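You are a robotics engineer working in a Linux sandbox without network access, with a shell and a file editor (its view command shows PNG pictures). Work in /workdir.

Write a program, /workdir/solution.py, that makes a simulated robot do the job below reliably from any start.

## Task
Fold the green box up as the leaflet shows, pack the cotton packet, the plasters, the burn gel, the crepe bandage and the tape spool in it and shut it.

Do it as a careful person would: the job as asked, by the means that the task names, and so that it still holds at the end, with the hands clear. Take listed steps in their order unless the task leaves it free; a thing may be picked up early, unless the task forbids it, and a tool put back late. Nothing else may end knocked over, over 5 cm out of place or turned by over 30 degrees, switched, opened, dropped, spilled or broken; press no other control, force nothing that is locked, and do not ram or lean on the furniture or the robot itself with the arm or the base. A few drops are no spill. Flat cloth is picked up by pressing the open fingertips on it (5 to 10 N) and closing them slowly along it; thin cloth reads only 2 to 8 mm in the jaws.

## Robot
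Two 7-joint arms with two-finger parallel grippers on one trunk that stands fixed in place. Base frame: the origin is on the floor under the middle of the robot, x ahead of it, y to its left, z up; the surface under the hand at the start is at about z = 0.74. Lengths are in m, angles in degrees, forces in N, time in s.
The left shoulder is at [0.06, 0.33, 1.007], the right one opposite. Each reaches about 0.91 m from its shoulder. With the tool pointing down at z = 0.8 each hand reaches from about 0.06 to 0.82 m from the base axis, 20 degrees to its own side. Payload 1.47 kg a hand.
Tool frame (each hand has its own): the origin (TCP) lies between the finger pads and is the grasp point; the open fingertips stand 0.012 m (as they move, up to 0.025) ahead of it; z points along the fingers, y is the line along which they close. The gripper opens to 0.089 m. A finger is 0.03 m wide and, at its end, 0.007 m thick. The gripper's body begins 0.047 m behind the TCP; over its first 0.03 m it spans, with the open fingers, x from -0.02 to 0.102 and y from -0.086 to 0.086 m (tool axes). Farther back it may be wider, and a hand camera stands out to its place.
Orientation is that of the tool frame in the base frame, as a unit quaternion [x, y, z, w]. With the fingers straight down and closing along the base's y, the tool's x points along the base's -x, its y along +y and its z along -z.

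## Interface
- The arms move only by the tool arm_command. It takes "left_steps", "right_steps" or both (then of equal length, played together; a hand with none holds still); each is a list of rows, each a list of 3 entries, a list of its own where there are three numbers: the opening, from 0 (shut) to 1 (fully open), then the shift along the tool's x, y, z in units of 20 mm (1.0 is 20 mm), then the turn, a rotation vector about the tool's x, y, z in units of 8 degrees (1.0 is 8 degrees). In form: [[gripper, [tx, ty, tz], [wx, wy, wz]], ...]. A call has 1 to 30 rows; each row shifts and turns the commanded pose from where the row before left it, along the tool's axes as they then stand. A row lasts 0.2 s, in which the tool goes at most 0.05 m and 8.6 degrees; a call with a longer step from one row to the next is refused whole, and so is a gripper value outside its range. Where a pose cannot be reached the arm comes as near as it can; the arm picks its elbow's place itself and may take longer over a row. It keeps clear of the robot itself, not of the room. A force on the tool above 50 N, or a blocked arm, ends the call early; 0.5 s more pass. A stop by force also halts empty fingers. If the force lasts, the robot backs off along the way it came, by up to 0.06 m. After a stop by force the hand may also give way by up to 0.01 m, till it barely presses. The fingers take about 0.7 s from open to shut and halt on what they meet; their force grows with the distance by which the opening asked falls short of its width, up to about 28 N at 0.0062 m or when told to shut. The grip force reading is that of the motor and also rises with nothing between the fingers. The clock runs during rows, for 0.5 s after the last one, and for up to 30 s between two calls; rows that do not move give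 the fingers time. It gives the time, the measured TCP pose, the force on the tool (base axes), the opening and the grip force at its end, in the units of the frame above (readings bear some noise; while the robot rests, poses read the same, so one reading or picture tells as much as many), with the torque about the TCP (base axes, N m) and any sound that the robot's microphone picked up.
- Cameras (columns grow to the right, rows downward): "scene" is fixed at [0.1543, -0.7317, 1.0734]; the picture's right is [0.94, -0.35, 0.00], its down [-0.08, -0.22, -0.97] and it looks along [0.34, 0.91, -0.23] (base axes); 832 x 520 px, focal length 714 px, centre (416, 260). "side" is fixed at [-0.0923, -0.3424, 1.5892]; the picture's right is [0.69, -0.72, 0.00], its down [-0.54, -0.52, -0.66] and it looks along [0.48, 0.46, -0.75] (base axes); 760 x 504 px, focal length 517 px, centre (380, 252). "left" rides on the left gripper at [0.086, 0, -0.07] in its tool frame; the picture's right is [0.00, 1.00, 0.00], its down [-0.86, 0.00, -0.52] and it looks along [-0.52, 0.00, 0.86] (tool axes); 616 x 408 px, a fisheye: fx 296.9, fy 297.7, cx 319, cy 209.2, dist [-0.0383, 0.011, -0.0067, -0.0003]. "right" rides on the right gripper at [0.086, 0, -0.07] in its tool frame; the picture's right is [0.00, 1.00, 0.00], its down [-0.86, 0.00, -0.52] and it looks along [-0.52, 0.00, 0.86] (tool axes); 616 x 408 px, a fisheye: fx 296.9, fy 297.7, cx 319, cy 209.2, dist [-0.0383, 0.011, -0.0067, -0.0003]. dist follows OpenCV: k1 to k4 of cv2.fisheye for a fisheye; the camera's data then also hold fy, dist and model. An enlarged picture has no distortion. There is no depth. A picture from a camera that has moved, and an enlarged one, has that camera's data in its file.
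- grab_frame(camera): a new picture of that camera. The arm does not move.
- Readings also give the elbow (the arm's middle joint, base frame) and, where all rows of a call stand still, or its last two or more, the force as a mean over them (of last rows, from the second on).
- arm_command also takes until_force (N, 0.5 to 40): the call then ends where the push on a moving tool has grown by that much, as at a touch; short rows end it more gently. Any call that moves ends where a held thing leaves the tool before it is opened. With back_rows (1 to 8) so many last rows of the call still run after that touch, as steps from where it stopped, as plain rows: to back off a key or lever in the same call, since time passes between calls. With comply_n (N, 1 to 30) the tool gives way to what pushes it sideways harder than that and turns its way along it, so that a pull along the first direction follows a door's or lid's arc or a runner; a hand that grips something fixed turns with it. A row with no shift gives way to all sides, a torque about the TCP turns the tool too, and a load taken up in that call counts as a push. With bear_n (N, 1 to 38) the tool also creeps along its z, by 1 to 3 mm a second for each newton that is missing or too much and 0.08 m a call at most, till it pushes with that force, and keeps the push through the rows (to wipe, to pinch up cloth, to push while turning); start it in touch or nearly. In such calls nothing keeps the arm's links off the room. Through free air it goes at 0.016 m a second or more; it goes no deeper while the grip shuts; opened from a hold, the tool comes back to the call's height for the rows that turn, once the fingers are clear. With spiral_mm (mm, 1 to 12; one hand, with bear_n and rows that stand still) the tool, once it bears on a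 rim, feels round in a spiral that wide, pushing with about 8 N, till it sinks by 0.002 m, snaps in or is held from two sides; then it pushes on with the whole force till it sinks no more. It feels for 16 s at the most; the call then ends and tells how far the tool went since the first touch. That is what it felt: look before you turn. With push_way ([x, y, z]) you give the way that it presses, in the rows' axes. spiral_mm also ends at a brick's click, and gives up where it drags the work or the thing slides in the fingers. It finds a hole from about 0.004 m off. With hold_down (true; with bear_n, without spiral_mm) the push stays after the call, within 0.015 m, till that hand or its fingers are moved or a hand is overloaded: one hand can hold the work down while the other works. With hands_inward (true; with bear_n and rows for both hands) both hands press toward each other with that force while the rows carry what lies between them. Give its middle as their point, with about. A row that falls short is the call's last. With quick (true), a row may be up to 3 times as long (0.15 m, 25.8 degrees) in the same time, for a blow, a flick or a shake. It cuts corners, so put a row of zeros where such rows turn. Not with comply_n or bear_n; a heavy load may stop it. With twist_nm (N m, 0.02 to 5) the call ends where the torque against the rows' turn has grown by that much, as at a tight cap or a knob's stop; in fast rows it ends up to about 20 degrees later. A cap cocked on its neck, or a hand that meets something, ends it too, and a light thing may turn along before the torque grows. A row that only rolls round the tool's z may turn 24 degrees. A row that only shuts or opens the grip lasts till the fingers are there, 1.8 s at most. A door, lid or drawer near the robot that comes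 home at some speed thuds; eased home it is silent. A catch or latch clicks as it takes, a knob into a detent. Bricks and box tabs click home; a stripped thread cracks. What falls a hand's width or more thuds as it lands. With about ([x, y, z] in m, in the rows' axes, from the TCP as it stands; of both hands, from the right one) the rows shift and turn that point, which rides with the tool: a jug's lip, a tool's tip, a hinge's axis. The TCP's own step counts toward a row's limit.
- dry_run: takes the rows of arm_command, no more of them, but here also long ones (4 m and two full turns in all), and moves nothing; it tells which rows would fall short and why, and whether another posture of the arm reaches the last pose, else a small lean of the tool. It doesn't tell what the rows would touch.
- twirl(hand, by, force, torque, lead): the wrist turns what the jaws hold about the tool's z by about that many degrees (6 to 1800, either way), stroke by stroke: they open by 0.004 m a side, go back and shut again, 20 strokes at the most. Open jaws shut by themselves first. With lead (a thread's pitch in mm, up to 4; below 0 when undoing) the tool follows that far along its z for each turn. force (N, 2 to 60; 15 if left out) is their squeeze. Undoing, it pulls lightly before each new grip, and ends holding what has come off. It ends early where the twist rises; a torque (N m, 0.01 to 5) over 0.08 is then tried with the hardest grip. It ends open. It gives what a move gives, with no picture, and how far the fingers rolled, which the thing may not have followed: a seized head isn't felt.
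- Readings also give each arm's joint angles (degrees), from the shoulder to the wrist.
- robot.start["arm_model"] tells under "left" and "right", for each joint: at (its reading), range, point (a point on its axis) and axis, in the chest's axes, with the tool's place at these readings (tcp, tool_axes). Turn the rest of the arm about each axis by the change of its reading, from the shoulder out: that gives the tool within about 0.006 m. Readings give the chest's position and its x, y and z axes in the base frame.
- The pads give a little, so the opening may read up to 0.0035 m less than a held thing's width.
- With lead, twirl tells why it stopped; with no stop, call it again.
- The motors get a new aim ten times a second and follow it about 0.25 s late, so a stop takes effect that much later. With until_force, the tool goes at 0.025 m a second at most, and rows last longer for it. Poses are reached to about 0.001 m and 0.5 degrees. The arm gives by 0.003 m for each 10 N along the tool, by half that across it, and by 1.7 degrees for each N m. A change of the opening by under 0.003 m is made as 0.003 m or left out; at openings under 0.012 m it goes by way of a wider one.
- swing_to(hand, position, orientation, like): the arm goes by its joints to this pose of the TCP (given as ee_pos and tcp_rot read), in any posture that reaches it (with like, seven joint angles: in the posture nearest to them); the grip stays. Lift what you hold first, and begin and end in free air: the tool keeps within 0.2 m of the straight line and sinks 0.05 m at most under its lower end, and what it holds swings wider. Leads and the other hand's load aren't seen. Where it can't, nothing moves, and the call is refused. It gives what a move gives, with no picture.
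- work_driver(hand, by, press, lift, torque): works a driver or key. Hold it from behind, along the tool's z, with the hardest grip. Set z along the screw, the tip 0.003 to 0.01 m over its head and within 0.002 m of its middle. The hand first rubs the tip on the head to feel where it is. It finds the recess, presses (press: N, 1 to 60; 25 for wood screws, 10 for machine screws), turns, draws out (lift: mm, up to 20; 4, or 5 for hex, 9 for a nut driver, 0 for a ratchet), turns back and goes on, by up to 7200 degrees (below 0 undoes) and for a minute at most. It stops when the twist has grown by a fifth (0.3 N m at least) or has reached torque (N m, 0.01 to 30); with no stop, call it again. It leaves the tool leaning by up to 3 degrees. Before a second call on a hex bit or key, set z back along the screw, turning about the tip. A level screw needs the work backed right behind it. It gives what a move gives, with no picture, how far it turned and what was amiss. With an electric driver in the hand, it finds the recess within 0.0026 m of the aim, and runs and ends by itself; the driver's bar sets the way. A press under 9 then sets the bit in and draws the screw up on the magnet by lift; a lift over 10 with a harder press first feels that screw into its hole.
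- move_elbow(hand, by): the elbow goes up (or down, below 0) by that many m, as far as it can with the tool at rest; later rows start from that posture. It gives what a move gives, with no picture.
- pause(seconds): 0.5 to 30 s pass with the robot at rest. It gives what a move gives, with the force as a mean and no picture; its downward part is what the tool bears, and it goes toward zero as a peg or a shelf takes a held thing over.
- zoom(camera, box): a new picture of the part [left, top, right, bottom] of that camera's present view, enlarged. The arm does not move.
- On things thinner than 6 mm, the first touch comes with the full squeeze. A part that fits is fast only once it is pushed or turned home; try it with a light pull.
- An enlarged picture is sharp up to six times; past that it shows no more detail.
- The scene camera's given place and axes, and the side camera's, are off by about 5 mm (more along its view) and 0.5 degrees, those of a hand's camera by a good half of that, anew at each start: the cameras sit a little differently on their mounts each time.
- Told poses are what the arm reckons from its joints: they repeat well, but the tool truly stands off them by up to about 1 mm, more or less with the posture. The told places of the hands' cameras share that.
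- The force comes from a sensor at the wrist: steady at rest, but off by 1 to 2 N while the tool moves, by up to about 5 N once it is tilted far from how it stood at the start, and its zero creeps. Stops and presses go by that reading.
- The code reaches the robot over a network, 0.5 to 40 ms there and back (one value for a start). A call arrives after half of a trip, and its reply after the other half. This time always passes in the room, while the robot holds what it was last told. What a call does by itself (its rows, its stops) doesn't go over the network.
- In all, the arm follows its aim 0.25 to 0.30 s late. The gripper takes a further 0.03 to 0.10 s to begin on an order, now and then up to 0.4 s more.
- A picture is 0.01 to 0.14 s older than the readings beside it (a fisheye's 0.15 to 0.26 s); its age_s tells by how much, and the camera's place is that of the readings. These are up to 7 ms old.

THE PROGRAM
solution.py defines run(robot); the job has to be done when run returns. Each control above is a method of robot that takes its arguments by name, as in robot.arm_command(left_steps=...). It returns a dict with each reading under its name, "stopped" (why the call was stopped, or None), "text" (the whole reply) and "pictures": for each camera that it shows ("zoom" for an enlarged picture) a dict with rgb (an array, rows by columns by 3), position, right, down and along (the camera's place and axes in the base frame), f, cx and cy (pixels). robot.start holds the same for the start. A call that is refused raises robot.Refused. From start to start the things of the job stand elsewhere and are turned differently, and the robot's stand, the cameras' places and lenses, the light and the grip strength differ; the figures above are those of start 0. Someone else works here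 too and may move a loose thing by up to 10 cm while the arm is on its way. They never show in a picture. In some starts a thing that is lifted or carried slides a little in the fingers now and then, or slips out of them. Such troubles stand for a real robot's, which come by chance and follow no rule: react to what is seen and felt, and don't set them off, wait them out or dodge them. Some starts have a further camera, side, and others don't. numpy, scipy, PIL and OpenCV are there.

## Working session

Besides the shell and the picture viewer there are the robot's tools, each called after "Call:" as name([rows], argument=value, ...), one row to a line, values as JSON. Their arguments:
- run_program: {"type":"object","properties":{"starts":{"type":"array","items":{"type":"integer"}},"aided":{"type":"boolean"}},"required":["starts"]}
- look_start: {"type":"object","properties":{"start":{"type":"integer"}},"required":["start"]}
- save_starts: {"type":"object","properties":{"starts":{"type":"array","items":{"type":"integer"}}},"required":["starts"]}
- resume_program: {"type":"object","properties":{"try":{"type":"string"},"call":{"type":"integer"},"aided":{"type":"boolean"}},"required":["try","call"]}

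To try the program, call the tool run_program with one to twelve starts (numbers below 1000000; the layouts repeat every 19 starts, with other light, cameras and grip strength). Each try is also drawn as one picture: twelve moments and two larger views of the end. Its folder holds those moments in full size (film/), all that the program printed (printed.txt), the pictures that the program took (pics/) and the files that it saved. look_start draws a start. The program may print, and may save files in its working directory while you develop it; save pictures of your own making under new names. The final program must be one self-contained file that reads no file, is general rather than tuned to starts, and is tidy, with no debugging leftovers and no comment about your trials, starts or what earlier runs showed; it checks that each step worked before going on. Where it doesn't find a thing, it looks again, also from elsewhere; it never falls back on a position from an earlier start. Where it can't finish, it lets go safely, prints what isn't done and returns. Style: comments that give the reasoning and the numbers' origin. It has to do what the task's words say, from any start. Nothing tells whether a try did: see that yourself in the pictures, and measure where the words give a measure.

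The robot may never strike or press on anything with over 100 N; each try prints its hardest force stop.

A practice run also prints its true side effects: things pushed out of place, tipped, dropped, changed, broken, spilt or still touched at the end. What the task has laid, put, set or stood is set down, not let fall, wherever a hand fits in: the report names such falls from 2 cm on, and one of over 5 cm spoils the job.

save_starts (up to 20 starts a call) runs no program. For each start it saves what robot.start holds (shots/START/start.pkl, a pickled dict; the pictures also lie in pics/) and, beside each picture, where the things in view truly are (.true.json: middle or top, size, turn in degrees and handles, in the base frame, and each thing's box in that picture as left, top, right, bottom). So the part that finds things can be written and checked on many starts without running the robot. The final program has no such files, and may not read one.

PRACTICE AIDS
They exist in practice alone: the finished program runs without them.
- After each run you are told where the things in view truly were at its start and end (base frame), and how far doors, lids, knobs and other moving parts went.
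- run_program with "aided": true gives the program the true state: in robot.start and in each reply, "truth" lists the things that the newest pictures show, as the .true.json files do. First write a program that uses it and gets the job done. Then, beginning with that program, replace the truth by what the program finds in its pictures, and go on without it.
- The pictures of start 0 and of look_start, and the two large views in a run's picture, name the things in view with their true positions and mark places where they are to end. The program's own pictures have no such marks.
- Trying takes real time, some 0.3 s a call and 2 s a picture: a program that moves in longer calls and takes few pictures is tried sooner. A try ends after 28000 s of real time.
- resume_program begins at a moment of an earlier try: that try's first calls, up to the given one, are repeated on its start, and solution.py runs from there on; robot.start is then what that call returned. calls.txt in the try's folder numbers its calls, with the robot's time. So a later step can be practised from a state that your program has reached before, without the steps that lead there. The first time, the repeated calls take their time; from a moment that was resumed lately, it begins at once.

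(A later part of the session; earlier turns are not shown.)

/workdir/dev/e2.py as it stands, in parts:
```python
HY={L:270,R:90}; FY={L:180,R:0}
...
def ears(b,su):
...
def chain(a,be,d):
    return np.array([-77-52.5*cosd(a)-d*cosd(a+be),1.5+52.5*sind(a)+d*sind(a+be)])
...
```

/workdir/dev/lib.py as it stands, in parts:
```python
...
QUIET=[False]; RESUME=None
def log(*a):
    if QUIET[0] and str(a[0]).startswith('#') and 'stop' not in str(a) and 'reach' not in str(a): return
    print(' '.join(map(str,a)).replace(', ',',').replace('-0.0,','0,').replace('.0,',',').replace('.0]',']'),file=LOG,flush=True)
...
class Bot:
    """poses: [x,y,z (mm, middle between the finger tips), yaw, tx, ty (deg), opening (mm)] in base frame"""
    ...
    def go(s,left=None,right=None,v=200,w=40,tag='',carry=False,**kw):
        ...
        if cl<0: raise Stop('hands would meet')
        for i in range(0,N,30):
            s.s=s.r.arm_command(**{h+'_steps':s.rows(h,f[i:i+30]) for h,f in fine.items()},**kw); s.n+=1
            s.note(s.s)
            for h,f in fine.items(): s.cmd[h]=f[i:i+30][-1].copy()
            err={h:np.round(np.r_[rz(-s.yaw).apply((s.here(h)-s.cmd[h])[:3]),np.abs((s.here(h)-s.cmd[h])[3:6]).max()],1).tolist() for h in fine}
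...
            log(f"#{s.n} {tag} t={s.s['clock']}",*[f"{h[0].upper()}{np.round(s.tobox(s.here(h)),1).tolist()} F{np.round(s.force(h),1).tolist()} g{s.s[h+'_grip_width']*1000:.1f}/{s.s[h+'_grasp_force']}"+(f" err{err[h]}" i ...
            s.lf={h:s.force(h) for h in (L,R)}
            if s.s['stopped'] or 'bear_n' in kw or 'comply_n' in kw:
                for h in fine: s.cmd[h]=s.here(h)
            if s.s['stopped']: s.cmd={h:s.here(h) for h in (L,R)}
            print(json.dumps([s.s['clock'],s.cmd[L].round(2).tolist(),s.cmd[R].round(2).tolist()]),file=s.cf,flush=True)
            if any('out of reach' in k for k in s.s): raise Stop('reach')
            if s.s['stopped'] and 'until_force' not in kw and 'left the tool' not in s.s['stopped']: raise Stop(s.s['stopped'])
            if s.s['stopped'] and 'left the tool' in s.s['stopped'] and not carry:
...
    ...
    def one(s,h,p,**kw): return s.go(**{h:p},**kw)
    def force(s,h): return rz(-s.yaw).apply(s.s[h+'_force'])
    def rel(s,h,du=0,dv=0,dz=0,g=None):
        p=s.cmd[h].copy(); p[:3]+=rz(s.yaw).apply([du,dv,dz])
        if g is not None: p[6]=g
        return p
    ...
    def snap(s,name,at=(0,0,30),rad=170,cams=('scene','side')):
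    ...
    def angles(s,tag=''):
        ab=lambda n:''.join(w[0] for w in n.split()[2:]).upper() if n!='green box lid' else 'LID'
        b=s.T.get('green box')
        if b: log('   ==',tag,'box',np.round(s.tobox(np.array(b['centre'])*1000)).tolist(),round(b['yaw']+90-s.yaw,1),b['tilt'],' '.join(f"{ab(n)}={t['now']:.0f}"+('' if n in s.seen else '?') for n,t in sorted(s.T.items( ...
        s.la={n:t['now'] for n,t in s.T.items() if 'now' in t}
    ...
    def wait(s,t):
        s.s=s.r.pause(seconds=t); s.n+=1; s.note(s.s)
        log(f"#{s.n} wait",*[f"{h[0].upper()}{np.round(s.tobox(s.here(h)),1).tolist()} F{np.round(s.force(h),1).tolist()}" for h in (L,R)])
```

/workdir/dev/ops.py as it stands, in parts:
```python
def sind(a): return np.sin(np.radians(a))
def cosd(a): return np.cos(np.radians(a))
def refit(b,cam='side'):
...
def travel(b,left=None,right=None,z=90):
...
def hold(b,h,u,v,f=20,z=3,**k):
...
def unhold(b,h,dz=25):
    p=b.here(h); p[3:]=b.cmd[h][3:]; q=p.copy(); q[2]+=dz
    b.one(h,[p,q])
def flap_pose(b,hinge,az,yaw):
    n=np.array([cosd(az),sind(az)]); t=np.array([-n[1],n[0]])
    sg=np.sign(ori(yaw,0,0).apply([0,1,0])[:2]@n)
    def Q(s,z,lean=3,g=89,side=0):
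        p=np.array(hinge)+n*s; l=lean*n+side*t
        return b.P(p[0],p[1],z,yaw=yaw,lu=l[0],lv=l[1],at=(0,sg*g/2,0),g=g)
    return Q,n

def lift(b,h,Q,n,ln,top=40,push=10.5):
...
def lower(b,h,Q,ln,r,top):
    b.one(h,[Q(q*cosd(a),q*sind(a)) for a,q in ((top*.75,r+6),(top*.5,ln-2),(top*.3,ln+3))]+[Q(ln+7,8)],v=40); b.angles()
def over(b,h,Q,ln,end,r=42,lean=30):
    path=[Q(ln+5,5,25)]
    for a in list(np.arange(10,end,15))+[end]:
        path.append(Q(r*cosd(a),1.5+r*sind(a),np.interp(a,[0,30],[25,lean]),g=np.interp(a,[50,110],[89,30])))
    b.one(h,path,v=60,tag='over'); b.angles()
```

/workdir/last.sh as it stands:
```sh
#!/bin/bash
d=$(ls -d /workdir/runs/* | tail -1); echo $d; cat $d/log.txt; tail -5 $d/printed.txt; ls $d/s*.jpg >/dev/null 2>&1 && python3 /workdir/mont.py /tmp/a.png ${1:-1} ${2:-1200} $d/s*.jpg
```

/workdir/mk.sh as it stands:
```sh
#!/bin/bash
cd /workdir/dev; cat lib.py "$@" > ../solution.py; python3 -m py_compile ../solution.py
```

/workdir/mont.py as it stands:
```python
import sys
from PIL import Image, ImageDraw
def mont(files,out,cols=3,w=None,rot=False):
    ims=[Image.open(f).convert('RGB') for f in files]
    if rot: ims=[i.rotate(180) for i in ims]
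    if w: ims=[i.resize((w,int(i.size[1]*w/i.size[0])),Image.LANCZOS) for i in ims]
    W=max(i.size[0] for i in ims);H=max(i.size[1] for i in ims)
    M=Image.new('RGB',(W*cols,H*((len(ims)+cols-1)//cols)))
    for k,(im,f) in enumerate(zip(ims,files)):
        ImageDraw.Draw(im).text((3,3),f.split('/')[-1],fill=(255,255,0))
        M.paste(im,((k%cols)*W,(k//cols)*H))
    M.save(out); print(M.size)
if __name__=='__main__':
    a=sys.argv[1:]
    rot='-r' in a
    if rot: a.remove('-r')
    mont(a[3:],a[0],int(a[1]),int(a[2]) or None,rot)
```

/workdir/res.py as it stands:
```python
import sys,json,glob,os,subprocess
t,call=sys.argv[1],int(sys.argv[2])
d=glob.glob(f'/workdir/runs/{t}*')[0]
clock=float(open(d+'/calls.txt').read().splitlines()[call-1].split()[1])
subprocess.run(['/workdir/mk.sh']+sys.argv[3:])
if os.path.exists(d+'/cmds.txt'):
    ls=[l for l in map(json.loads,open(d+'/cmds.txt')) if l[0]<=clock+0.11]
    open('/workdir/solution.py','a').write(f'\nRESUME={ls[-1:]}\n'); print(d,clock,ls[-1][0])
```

```bash
cd /workdir && ./last.sh 1 1200 | tail -52
```

```text
/workdir/runs/034_start0
frame [420.2,204.2,740] -13.2
#2  t=156.5 L[55.8,25.5,7.5] F[1.8,0.4,24.8] g0.0/21.6 R[-68.9,0.3,29.4] F[1.5,0.2,1.5] g19.2/21.7  
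   ==  box [0,0,2] 0.2 1 FW=90 IW=74 LBE=-33 LS=91 RBE=-29 RS=91 WT=87
#3  t=157.9 R[-70.8,0.2,30.3] F[-1.5,-0.1,0] g15.3/28.0  
   ==  box [0,0,2] 0.2 1 FW=89 IW=87 WT=80
#4  t=158.9 R[-72.1,0.4,29.4] F[-0.6,1.9,-0.3] g12.9/22.8  
   ==  box [0,0,2] 0.2 0 IW=101 WT=72
#5  t=159.9 R[-72.2,0.1,29.7] F[1.9,-0.7,2.3] g12.0/21.7  
   ==  box [0,0,1] 0.2 0 IW=105 WT=70
#6  t=161.0 R[-72.6,0.2,29.9] F[1.5,-0.5,3.6] g11.7/20.5 err[0.4,0.2,1.9,0.4]  
   ==  box [0,0,1] 0.2 0 
#7  t=162.2 R[-72.9,0.2,29.6] F[0.5,-3.3,6.6] g12.9/23.8 err[0.1,0.2,3.6,1.3]  
   ==  box [0,0,1] 0.2 0 FW=90 IW=106 WT=69
#8  t=163.9 R[-73,-0.5,25.8] F[-0.2,0.3,0.1] g40.5/0.1  
   ==  box [0,0,1] 0.2 0 FW=90 IW=102 WT=77
#9  t=164.8 R[-73.2,-0.2,95.5] F[0.2,0.3,-0.1] g40.5/0.0  
   == done box [0,0,1] 0.2 0 FW=90 IW=102 LBE=-33 LS=91 RBE=-29? RFE=90 RS=91 WT=78
(1200, 386)
```

View /tmp/a.png

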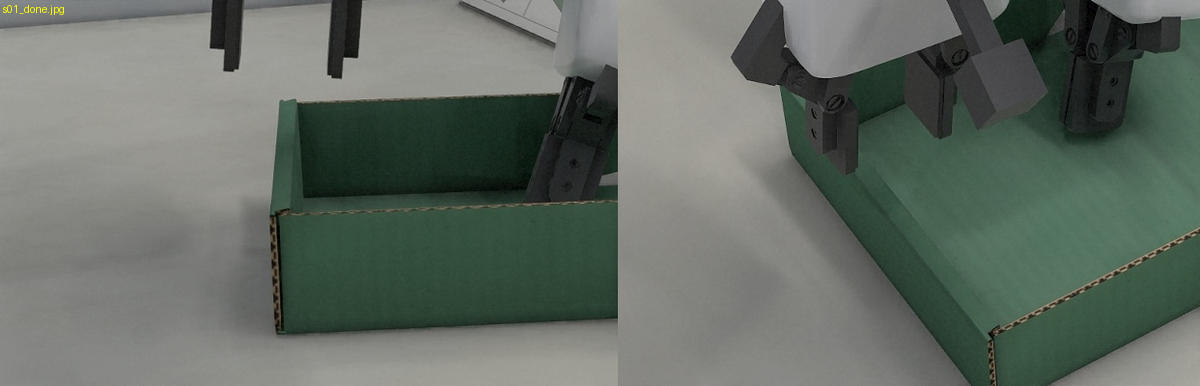

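```bash
cd /workdir && python3 - <<'E'
s=open('dev/lib.py').read()
s=s.replace("""            s.lf={h:s.force(h)""","""            for l in s.s['text'].splitlines():
                if re.search('click|sound|thud|hear',l): log('   SOUND',s.n,l[:150])
            s.lf={h:s.force(h)""")
open('dev/lib.py','w').write(s)
E
cat > dev/e3.py <<'E'
def roll(b):
    P=b.P
    def I(u,z,lean,g): return P(u,0,z,yaw=90,lu=-lean,lv=np.interp(u,[-110,-45],[-10,0]),g=g,at=(0,-g/2,0))
    def A(a,be,l,g,o):
        u,z=chain(a,be,46)+o*np.array([-sind(a+be),-cosd(a+be)]); return I(u,z,l,g)
    b.one(R,[b.rel(R,dz=25),I(-144,110,0,20),I(-144,70,0,20)])
    b.one(R,[A(*w) for w in ((45,58,5,30,12),(62,66,10,45,9),(76,76,15,55,6),(87,86,20,55,5))],v=50,w=20); b.angles()
    M=lambda u,z,l,g: P(u,0,z,yaw=90,lu=-l,g=g)
    b.one(R,[M(*w) for w in ((-58,43,18,50),(-58.5,37.5,10,42),(-60.5,34.5,0,36),(-65,31.5,-6,32),(-69,28.5,-9,27))],v=25,w=15); b.angles()
    for w in ((-70,29,-5,14),(-70,30,0,5),(-72,30,5,2),(-73,30,9,2),(-73,29,0,2)):
        b.one(R,M(*w),v=25,w=15); b.angles()
    b.one(R,b.rel(R,g=30)); b.angles()
    b.one(R,[M(-73,70,0,30),M(-73,70,0,0),M(-73,62,0,0)]); b.angles()
    hold(b,R,-72,0,z=56,f=15,yaw=90); b.angles()
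    unhold(b,R); b.angles('seated')
def pull(b):
    P=b.P
    unhold(b,L,80); refit(b,None)
    b.one(R,[P(-73.5,0,75,yaw=90,g=40),P(-73.5,0,35,yaw=90,g=40)]); b.one(R,b.rel(R,g=4))
    b.o=np.array([325,215,740.]); b.yaw=0
    b.one(R,P(-73.5,0,35,yaw=90,g=4),v=60,w=15); b.one(R,b.rel(R,g=40)); b.one(R,b.rel(R,dz=60)); refit(b); b.angles('moved')
def wings(b):
    P=b.P
    for h,o,s in ((L,R,1),(R,L,-1)):
        Q,n=flap_pose(b,(215,91.7*s),90*s,FY[h])
        k=dict(yaw=HY[o],lv=-20*s)
        travel(b,**{h:Q(54,15),o:P(210,-35*s,20,**k)})
        hold(b,o,210,-35*s,f=27,**k)
        QUIET[0]=True
        r=lift(b,h,Q,n,46,top=48,push=9.5)
        lower(b,h,Q,46,r,48)
        QUIET[0]=False
        over(b,h,Q,46,155,r=36)
        b.wait(10)
        b.one(h,[Q(-20,40,30,g=30),Q(20,58,20,g=30)],v=80); b.angles('rel')
        unhold(b,o); refit(b,None)
def run(robot):
    b=Bot(robot); refit(b); roll(b); pull(b); QUIET[0]=True; ears(b,1); wings(b); b.snap('wings',at=(120,0,30),rad=250)
E
python3 res.py 029 81 ops.py e2.py e3.py
```

```text
/workdir/runs/029_start0 143.2 143.2
```

Call:
resume_program(try="029_start0", call=81, aided=true)

```text
start 0: the program crashed; ended at 209 s after 40 calls; force stops 0; side effects: none; picture: runs/035_start0/film.png
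truly, at the start (base frame, m): green box middle [0.381, 0.213, 0.741], turned -107.0 degrees; cotton packet middle [0.455, -0.082, 0.761], turned -82.0 degrees; green box inside top [0.383, 0.213, 0.743], turned -107.0 degrees; plasters middle [0.373, -0.172, 0.759], turned -96.0 degrees; burn gel middle [0.265, -0.123, 0.76], turned -86.0 degrees; crepe bandage middle [0.455, -0.178, 0.761], turned -90.0 degrees; tape spool middle [0.358, -0.074, 0.758], turned -90.0 degrees; goods board middle [0.363, -0.124, 0.744], turned -90.0 degrees; green box back wall middle [0.48, 0.183, 0.741], turned to -0.0 degrees (shut 90.0, open 0.0); green box left side middle [0.418, 0.331, 0.741], turned to 0.0 degrees (shut 90.0, open 0.0); green box front wall middle [0.283, 0.244, 0.741], turned to -0.0 degrees (shut 90.0, open 0.0); green box right side middle [0.345, 0.095, 0.741], turned to 0.0 degrees (shut 90.0, open 0.0); green box left back ear middle [0.516, 0.3, 0.741], turned to 0.0 degrees (shut 90.0, open 0.0); green box right back ear middle [0.443, 0.065, 0.741], turned to 0.0 degrees (shut 90.0, open 0.0); green box wall top middle [0.254, 0.253, 0.741], turned to -0.0 degrees (shut 90.0, open 0.0); green box right lid wing middle [0.544, 0.045, 0.741], turned to 0.0 degrees (shut 90.0, open 0.0)
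truly, at the end (base frame, m): green box middle [0.379, 0.216, 0.742], turned -90.0 degrees; cotton packet middle [0.455, -0.082, 0.761], turned -82.0 degrees; green box inside top [0.381, 0.216, 0.743], turned -90.0 degrees; plasters middle [0.373, -0.172, 0.759], turned -96.0 degrees; burn gel middle [0.265, -0.123, 0.76], turned -86.0 degrees; crepe bandage middle [0.455, -0.178, 0.761], turned -90.0 degrees; tape spool middle [0.358, -0.074, 0.758], turned -90.0 degrees; green box right back ear middle [0.452, 0.146, 0.771], turned to 89.3 degrees (shut 90.0, open 0.0); green box right side middle [0.378, 0.117, 0.768], turned to 84.2 degrees (shut 90.0, open 0.0); green box left back ear middle [0.453, 0.285, 0.77], turned to 88.7 degrees (shut 90.0, open 0.0); green box left lid wing middle [0.584, 0.327, 0.742], turned to 0.1 degrees (shut 90.0, open 0.0); green box back wall middle [0.482, 0.216, 0.742], turned to -0.0 degrees (shut 90.0, open 0.0); green box right front ear middle [0.305, 0.146, 0.771], turned to 88.8 degrees (shut 90.0, open 0.0); green box lid middle [0.58, 0.215, 0.741], turned to 0.0 degrees (shut 90.0, open 0.0); green box left side middle [0.379, 0.314, 0.768], turned to 86.2 degrees (shut 90.0, open 0.0); green box left front ear middle [0.305, 0.285, 0.77], turned to 88.4 degrees (shut 90.0, open 0.0)
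truly, parts that move: green box back wall turns from 90 (shut) to 0 (open) degrees: -0 at the start, -0.2 to -0 on the way, -0 at the end; green box left side turns from 90 (shut) to 0 (open) degrees: 0 at the start, 0 to 91.9 on the way, 86.2 at the end; green box front wall turns from 90 (shut) to 0 (open) degrees: -0 at the start, -0 to 73.9 on the way, 17.1 at the end; green box right side turns from 90 (shut) to 0 (open) degrees: 0 at the start, 0 to 91.7 on the way, 84.2 at the end; green box left back ear turns from 90 (shut) to 0 (open) degrees: 0 at the start, -33 to 163.3 on the way, 88.7 at the end; green box right back ear turns from 90 (shut) to 0 (open) degrees: 0 at the start, -29.1 to 164.4 on the way, 89.3 at the end; green box wall top turns from 90 (shut) to 0 (open) degrees: -0 at the start, -0 to 132.1 on the way, 71.4 at the end; green box right lid wing turns from 90 (shut) to 0 (open) degrees: 0 at the start, 0 to 0 on the way, 0 at the end
Traceback (most recent call last):
  File "solution.py", line 318, in run
    b=Bot(robot); refit(b); roll(b); pull(b); QUIET[0]=True; ears(b,1); wings(b); b.snap('wings',at=(120,0,30),rad=250)
                                                                        ~~~~~^^^
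  File "solution.py", line 307, in wings
    travel(b,**{h:Q(54,15),o:P(210,-35*s,20,**k)})
    ~~~~~~^^^^^^^^^^^^^^^^^^^^^^^^^^^^^^^^^^^^^^^^
  File "solution.py", line 165, in travel
    b.go(**{h:[X[h] for X in way]+[goal[h]] for h in goal}); QUIET[0]=q
    ~~~~^^^^^^^^^^^^^^^^^^^^^^^^^^^^^^^^^^^^^^^^^^^^^^^^^^^
  File "solution.py", line 100, in go
    if any('out of reach' in k for k in s.s): raise Stop('reach')
                                              ^^^^^^^^^^^^^^^^^^^
<run_path>.Stop: reach
```

```bash
cd /workdir && ./last.sh 1 1200 | tail -72
```

```text
/workdir/runs/035_start0
frame [420.2,204,740] -13.0
#2  t=144.7 L[55.8,25.4,7.4] F[1.9,0.5,24.6] g0.0/21.9 R[-154.7,-0.4,70.9] F[-1.3,0.9,1.1] g20.4/0.1  
#3  t=147.7 R[-64,0.5,60.1] F[-5.4,-5.4,9.6] g58.5/6.5 err[-3.4,0.5,5,0.4]  
   ==  box [0,0,1] 0.0 0 FW=74 LBE=-33 LFE=89 LS=92 RFE=89 RS=92 WT=73
#4  t=151.3 R[-80.8,3.3,41.4] F[-12.4,-4.7,21] g34.8/18.8 err[-11.8,3.3,12.9,1.6]  
   ==  box [1,0,1] 0.0 0 FW=44 IW=-1 LFE=88 RFE=88 WT=116
#5  t=152.3 L[57.4,26.1,7.6] F[6.5,0.3,20.4] g0.0/22.2 R[-87.4,2.8,36.5] F[-17.4,-0.6,11.6] g27.3/23.9 err[-17.4,2.8,7.5,2.1]  
   ==  box [2,0,1] 0.0 0 FW=27 WT=124
#6  t=153.3 R[-88.4,2.3,35.6] F[-19.3,-1.8,10.4] g26.1/23.8 err[-18.4,2.3,5.6,2.1]  
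   ==  box [4,1,1] 0.0 0 FW=21 IW=-2 WT=125
#7  t=154.2 R[-90.3,2.2,35] F[-19,-1.9,8.2] g26.1/23.6 err[-18.3,2.2,5,2.6]  
   ==  box [4,1,1] 0.0 0 FW=17
#8  t=155.2 R[-91.4,2.2,34.6] F[-18.2,-1.6,6.7] g26.1/23.7 err[-18.4,2.2,4.6,2.5]  
   ==  box [5,1,1] 1.0 0 FW=14 WT=124
#9  t=157.1 R[-88.9,1.9,33.5] F[-16.2,-1.2,7.8] g23.7/22.9 err[-15.9,1.9,4.5,1.8]  
   ==  box [5,0,1] 1.0 0 FW=16 IW=-2 WT=128
#10  t=158.0 R[-78,1.6,31.6] F[-6.3,0.9,5.1] g31.5/3.7 err[-5,1.6,2.6,0.7]  
   ==  box [5,0,1] 1.0 0 FW=19 IW=6 LFE=105 LS=91 RFE=104 RS=91 WT=132
#11  t=160.2 R[-78.3,0.3,64.3] F[-5.2,-3.5,5.2] g9.3/27.9 err[-5.3,0.3,2.3,0.9]  
   ==  box [5,1,1] 1.0 0 FW=34 IW=1 LFE=89 RFE=90 RS=90 WT=101
hold right 15 [-84.9,0.1,36.4] [-4.7,0.9,3.6]
   ==  box [4,1,1] 1.0 0 FW=4 IW=4 WT=132
#16  t=164.3 R[-87.8,0.3,61] F[-2.9,-0.8,1.3] g6.3/26.7 err[-2.9,0.2,-0.4,0.4]  
   == seated box [4,1,1] 1.0 0 FW=22 IW=3 LBE=-33 LFE=89 LS=90 RFE=90 RS=90 WT=104
#17  t=165.6 L[59.5,26.6,87.5] F[0.4,0.5,0] g0.0/23.2  
frame [461.4,194,740] -12.9
CLEARANCE  5
#18  t=166.9 R[-73.6,0.2,34.4] F[-0.6,0.3,-0.1] g39.6/0.6  
#19  t=173.2 R[-74.4,0.1,34.5] F[-0.4,0.4,-0.3] g2.7/4.6  
#20  t=176.2 R[-74.2,-0.2,34.1] F[-0.2,0.2,-0.3] g3.3/4.7  
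#21  t=177.4 R[-74.1,-0.2,34.9] F[-0.4,0.5,-0.3] g39.9/0.0  
#22  t=178.3 R[-74.1,-0.9,94.8] F[-0.3,0,-0.2] g39.9/0.2  
frame [378.3,215,740] 0.0
   == moved box [0,0,2] 0.0 0 FW=17 IW=1 LBE=-33 LFE=88 LS=90? RBE=-29 RFE=89 RS=90? WT=71
hold left 27 [-28.9,30.5,7.2] [-1.6,-1.1,20.9]
CLEARANCE  14
   ==  box [1,0,1] 0.0 0 RBE=164 RS=84
   == rel box [1,0,1] 0.0 0 FW=17 LBE=-33? LFE=88 LS=90 RBE=90 RFE=89 RS=84 WT=71
frame [378.6,215.4,740] -0.3
hold right 35 [-31.4,-28.5,7.5] [0.4,0.1,18.3]
   ==  box [0,1,1] 0.3 0 LBE=163 LS=87 RBE=89?
   == rel box [0,1,1] 0.3 0 FW=17 LBE=89 LFE=88? LS=86 RBE=89 RFE=89 RS=84 WT=71
frame [378.6,216.2,740] -0.2
#40  t=208.9 L[150.1,74.6,101.6] F[0,0.2,0.1] g38.1/0.0 err[-64.9,-26.6,84.3,4.4] R[36.1,-33.1,88] F[0,0.2,-0.7] g0.0/22.3 err[-173.9,1.9,68,1.2]  {'right hand out of reach,approached as far as the arm can': 'row 5 (row 5: joint 7 at its end (1 is at the shoulder); short by 0.036 m and 1.0 degrees)'}
    ~~~~^^^^^^^^^^^^^^^^^^^^^^^^^^^^^^^^^^^^^^^^^^^^^^^^^^^
  File "solution.py", line 100, in go
    if any('out of reach' in k for k in s.s): raise Stop('reach')
                                              ^^^^^^^^^^^^^^^^^^^
<run_path>.Stop: reach
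```

```bash
cd /workdir && ls && ls dev && cat dev/lib.py
```

```text
__pycache__
dev
last.sh
mk.sh
mont.py
pics
res.py
runs
shots
solution.py
start0
tools.py
e1.py
e2.py
e3.py
e4.py
lib.py
ops.py
import re, numpy as np, json, cv2, time
from scipy.spatial.transform import Rotation as Rot
L,R='left','right'
DOWN=Rot.from_quat([0,1,0,0])
LOG=open('log.txt','w')
QUIET=[False]; RESUME=None
def log(*a):
    if QUIET[0] and str(a[0]).startswith('#') and 'stop' not in str(a) and 'reach' not in str(a): return
    print(' '.join(map(str,a)).replace(', ',',').replace('-0.0,','0,').replace('.0,',',').replace('.0]',']'),file=LOG,flush=True)
def rz(a): return Rot.from_euler('z',a,degrees=True)
def ori(yaw,tx,ty): return Rot.from_rotvec([tx,ty,0],degrees=True)*rz(yaw)*DOWN
def tipz(g):
    # finger tip ahead of the TCP (mm) at opening g (mm)
    return np.sqrt(55**2-(g/2-9)**2)-29.75
def hand_boxes(g):
    # (lo,hi) in the tool frame from the tips' middle
    d=tipz(g)+47; k=60+26*g/89
    return np.array([[[-15,g/2,-39],[15,g/2+13,0]],[[-15,-g/2-13,-39],[15,-g/2,0]],[[-15,-g/2-35,-60],[15,g/2+35,-30]],[[-17,-k,-105],[17,k,-55]],
        [[-38,-52,-d-110],[38,52,-d]],[[30,-22,-d-60],[102,22,-d-5]],[[-60,-25,-d-85],[0,25,-d-30]],[[-42,-42,-d-230],[42,42,-d-110]]])
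GRID=np.array([p for p in np.ndindex(7,7,7) if 0 in p or 6 in p])/6
def clearance(p,q):
    best=1e9
    for a,c in ((p,q),(q,p)):
        A=hand_boxes(a[6]); X=(A[:,:1]+GRID*(A[:,1:]-A[:,:1])).reshape(-1,3)
        X=ori(*c[3:6]).inv().apply(ori(*a[3:6]).apply(X)+a[:3]-c[:3]); C=hand_boxes(c[6])
        d=np.maximum(C[:,:1]-X,X-C[:,1:]); d=np.linalg.norm(np.maximum(d,0),axis=2)+np.minimum(d.max(2),0)
        best=min(best,d.min())
    return best
class Stop(Exception): pass
class Bot:
    """poses: [x,y,z (mm, middle between the finger tips), yaw, tx, ty (deg), opening (mm)] in base frame"""
    def __init__(s,robot):
        s.r=robot; s.s=robot.start; s.T={}; s.cmd={}; s.n=0; s.la={}; s.lf={L:0,R:0}
        s.note(s.s)
        for h in (L,R): s.cmd[h]=s.measured(h,None)
        s.o=np.array([0,0,740.]); s.yaw=0
        s.cf=open('cmds.txt','w')
        if RESUME:
            for l in RESUME: print(json.dumps(l),file=s.cf,flush=True)
            s.cmd={L:np.array(RESUME[-1][1]),R:np.array(RESUME[-1][2])}
    def note(s,r):
        s.seen=[t['name'] for t in r.get('truth',[])]
        for t in r.get('truth',[]): s.T[t['name']]=t
    def measured(s,h,near):
        Rm=Rot.from_quat(s.s[h+'_tcp_rot']); z=Rm.apply([0,0,1])
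        ax=np.cross([0,0,-1],z); n=np.linalg.norm(ax); t=ax/(n+1e-12)*np.degrees(np.arctan2(n,-z[2]))
        yaw=(Rot.from_rotvec(t,degrees=True).inv()*Rm*DOWN.inv()).as_rotvec(degrees=True)[2]
        if near is None: near=s.s[h+'_joint angles'][6]+(150 if h==L else 190)
        yaw=near+(yaw-near+180)%360-180
        g=np.clip(s.s[h+'_grip_width']*1000,0,89)
        if h in s.cmd: g=s.cmd[h][6]
        elif g<4: g=0
        return np.r_[np.array(s.s[h+'_ee_pos'])*1000+z*tipz(g),yaw,t[:2],g]
    def here(s,h): return s.measured(h,s.cmd[h][3])
    def tcp(s,p):
        Rm=ori(*p[3:6]); return p[:3]-Rm.apply([0,0,tipz(p[6])]),Rm
    def P(s,u,v,z,yaw=0,lu=0,lv=0,g=0,at=(0,0,0)):
        """box frame pose; hand leans (its top) toward +u by lu and +v by lv; 'at' = tool point (from tip middle) put there"""
        B=rz(s.yaw); t=B.apply([-lv,lu,0]); Rm=ori(yaw+s.yaw,t[0],t[1])
        return np.r_[s.o+B.apply([u,v,z])-Rm.apply(at),yaw+s.yaw,t[:2],g]
    def tobox(s,p): return rz(-s.yaw).apply(np.array(p[:3])-s.o)
    def rows(s,h,ps):
        out=[];p0,R0=s.tcp(s.cmd[h])
        for p in ps:
            p1,R1=s.tcp(p)
            out.append([float(np.clip(p[6]/89,0,1)),(R0.inv().apply(p1-p0)/20).tolist(),((R0.inv()*R1).as_rotvec(degrees=True)/8).tolist()])
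            p0,R0=p1,R1
        return out
    def go(s,left=None,right=None,v=200,w=40,tag='',carry=False,**kw):
        before={h:s.cmd[h].copy() for h in (L,R)}
        way={h:np.atleast_2d(np.array(p,float)) for h,p in ((L,left),(R,right)) if p is not None}
        m=max(len(p) for p in way.values())
        way={h:np.vstack([s.cmd[h],p]+[p[-1]]*(m-len(p))) for h,p in way.items()}
        fine={h:[] for h in way}
        for i in range(m):
            n=1
            for h,p in way.items():
                d=p[i+1]-p[i]
                n=max(n,np.linalg.norm(d[:3])/(v*0.2),np.linalg.norm(d[3:6])*1.05/(w*0.2))
            n=int(np.ceil(n-1e-6))
            for h,p in way.items(): fine[h]+=[p[i]+(p[i+1]-p[i])*(k+1)/n for k in range(n)]
        N=len(next(iter(fine.values())))
        cl=min(clearance(*[fine[h][i] if h in fine else s.cmd[h] for h in (L,R)]) for i in range(N))
        if cl<15: log('CLEARANCE',tag,round(cl))
        if cl<0: raise Stop('hands would meet')
        for i in range(0,N,30):
            s.s=s.r.arm_command(**{h+'_steps':s.rows(h,f[i:i+30]) for h,f in fine.items()},**kw); s.n+=1
            s.note(s.s)
            for h,f in fine.items(): s.cmd[h]=f[i:i+30][-1].copy()
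            err={h:np.round(np.r_[rz(-s.yaw).apply((s.here(h)-s.cmd[h])[:3]),np.abs((s.here(h)-s.cmd[h])[3:6]).max()],1).tolist() for h in fine}
            extra={k:x for k,x in s.s.items() if not k.startswith(('left_','right_','chest','left joints','right joints','stopped')) and k not in('text','clock','truth','pictures','stopped','stops so far')}
            log(f"#{s.n} {tag} t={s.s['clock']}",*[f"{h[0].upper()}{np.round(s.tobox(s.here(h)),1).tolist()} F{np.round(s.force(h),1).tolist()} g{s.s[h+'_grip_width']*1000:.1f}/{s.s[h+'_grasp_force']}"+(f" err{err[h]}" if h in err and np.abs(err[h]).max()>1.2 and not s.s['stopped'] else '') for h in (L,R) if h in err or np.abs(s.force(h)-s.lf[h]).max()>3],(s.s['stopped'] or '').replace('the force on the tool changed by as much as was asked','touch').split('; the commanded')[0],extra or '')
            for l in s.s['text'].splitlines():
                if re.search('click|sound|thud|hear',l): log('   SOUND',s.n,l[:150])
            s.lf={h:s.force(h) for h in (L,R)}
            if s.s['stopped'] or 'bear_n' in kw or 'comply_n' in kw:
                for h in fine: s.cmd[h]=s.here(h)
            if s.s['stopped']: s.cmd={h:s.here(h) for h in (L,R)}
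            print(json.dumps([s.s['clock'],s.cmd[L].round(2).tolist(),s.cmd[R].round(2).tolist()]),file=s.cf,flush=True)
            if any('out of reach' in k for k in s.s): raise Stop('reach')
            if s.s['stopped'] and 'until_force' not in kw and 'left the tool' not in s.s['stopped']: raise Stop(s.s['stopped'])
            if s.s['stopped'] and 'left the tool' in s.s['stopped'] and not carry:
                k=i+int(re.search(r'row (\d+)',s.s['stopped']).group(1))-1
                return s.go(**{h:fine[h][k:] if h in fine else before[h] for h in (L,R)},v=max(v,50),w=w,tag=tag)
            if s.s['stopped']: return False
        return True
    def one(s,h,p,**kw): return s.go(**{h:p},**kw)
    def force(s,h): return rz(-s.yaw).apply(s.s[h+'_force'])
    def rel(s,h,du=0,dv=0,dz=0,g=None):
        p=s.cmd[h].copy(); p[:3]+=rz(s.yaw).apply([du,dv,dz])
        if g is not None: p[6]=g
        return p
    def pic(s,c):
        r=s.r.grab_frame(camera=c); s.n+=1; s.note(r); return r['pictures'][c]
    def zoom(s,c,box):
        r=s.r.zoom(camera=c,box=[int(b) for b in box]); s.n+=1; s.note(r); return r['pictures']['zoom']
    def snap(s,name,at=(0,0,30),rad=170,cams=('scene','side')):
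        ims=[]
        if not hasattr(s,'fix'): s.fix={}; s.k=0
        for c in cams:
            if c in (L,R): ims.append(s.pic(c)['rgb'][::-1,::-1]); continue
            if c not in s.fix: s.fix[c]=s.r.start['pictures'].get(c) or s.pic(c)
            p=s.fix[c]; d=(s.o+rz(s.yaw).apply(at))/1000-p['position']; z=d@p['along']
            x,y=p['cx']+p['f']*(d@p['right'])/z,p['cy']+p['f']*(d@p['down'])/z; q=p['f']*rad/1000/z
            H,W=p['rgb'].shape[:2]
            ims.append(s.zoom(c,[max(x-q,0),max(y-q*.7,0),min(x+q,W),min(y+q*.7,H)])['rgb'])
        im=np.hstack([cv2.resize(i,(int(i.shape[1]*400/i.shape[0]),400),interpolation=cv2.INTER_AREA) for i in ims])
        s.k+=1
        cv2.imwrite(f's{s.k:02d}_{name}.jpg',((im[...,::-1]/255.)**0.65*255).astype(np.uint8))
        s.angles(name)
    def angles(s,tag=''):
        ab=lambda n:''.join(w[0] for w in n.split()[2:]).upper() if n!='green box lid' else 'LID'
        b=s.T.get('green box')
        if b: log('   ==',tag,'box',np.round(s.tobox(np.array(b['centre'])*1000)).tolist(),round(b['yaw']+90-s.yaw,1),b['tilt'],' '.join(f"{ab(n)}={t['now']:.0f}"+('' if n in s.seen else '?') for n,t in sorted(s.T.items()) if 'now' in t and (abs(t['now']-s.la.get(n,0))>0.6 or tag and abs(t['now'])>1.5)))
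        s.la={n:t['now'] for n,t in s.T.items() if 'now' in t}
    def true_frame(s):
        b=s.T['green box']; s.o=np.array([b['centre'][0]*1000,b['centre'][1]*1000,740.]); s.yaw=b['yaw']+90
    def wait(s,t):
        s.s=s.r.pause(seconds=t); s.n+=1; s.note(s.s)
        log(f"#{s.n} wait",*[f"{h[0].upper()}{np.round(s.tobox(s.here(h)),1).tolist()} F{np.round(s.force(h),1).tolist()}" for h in (L,R)])
```

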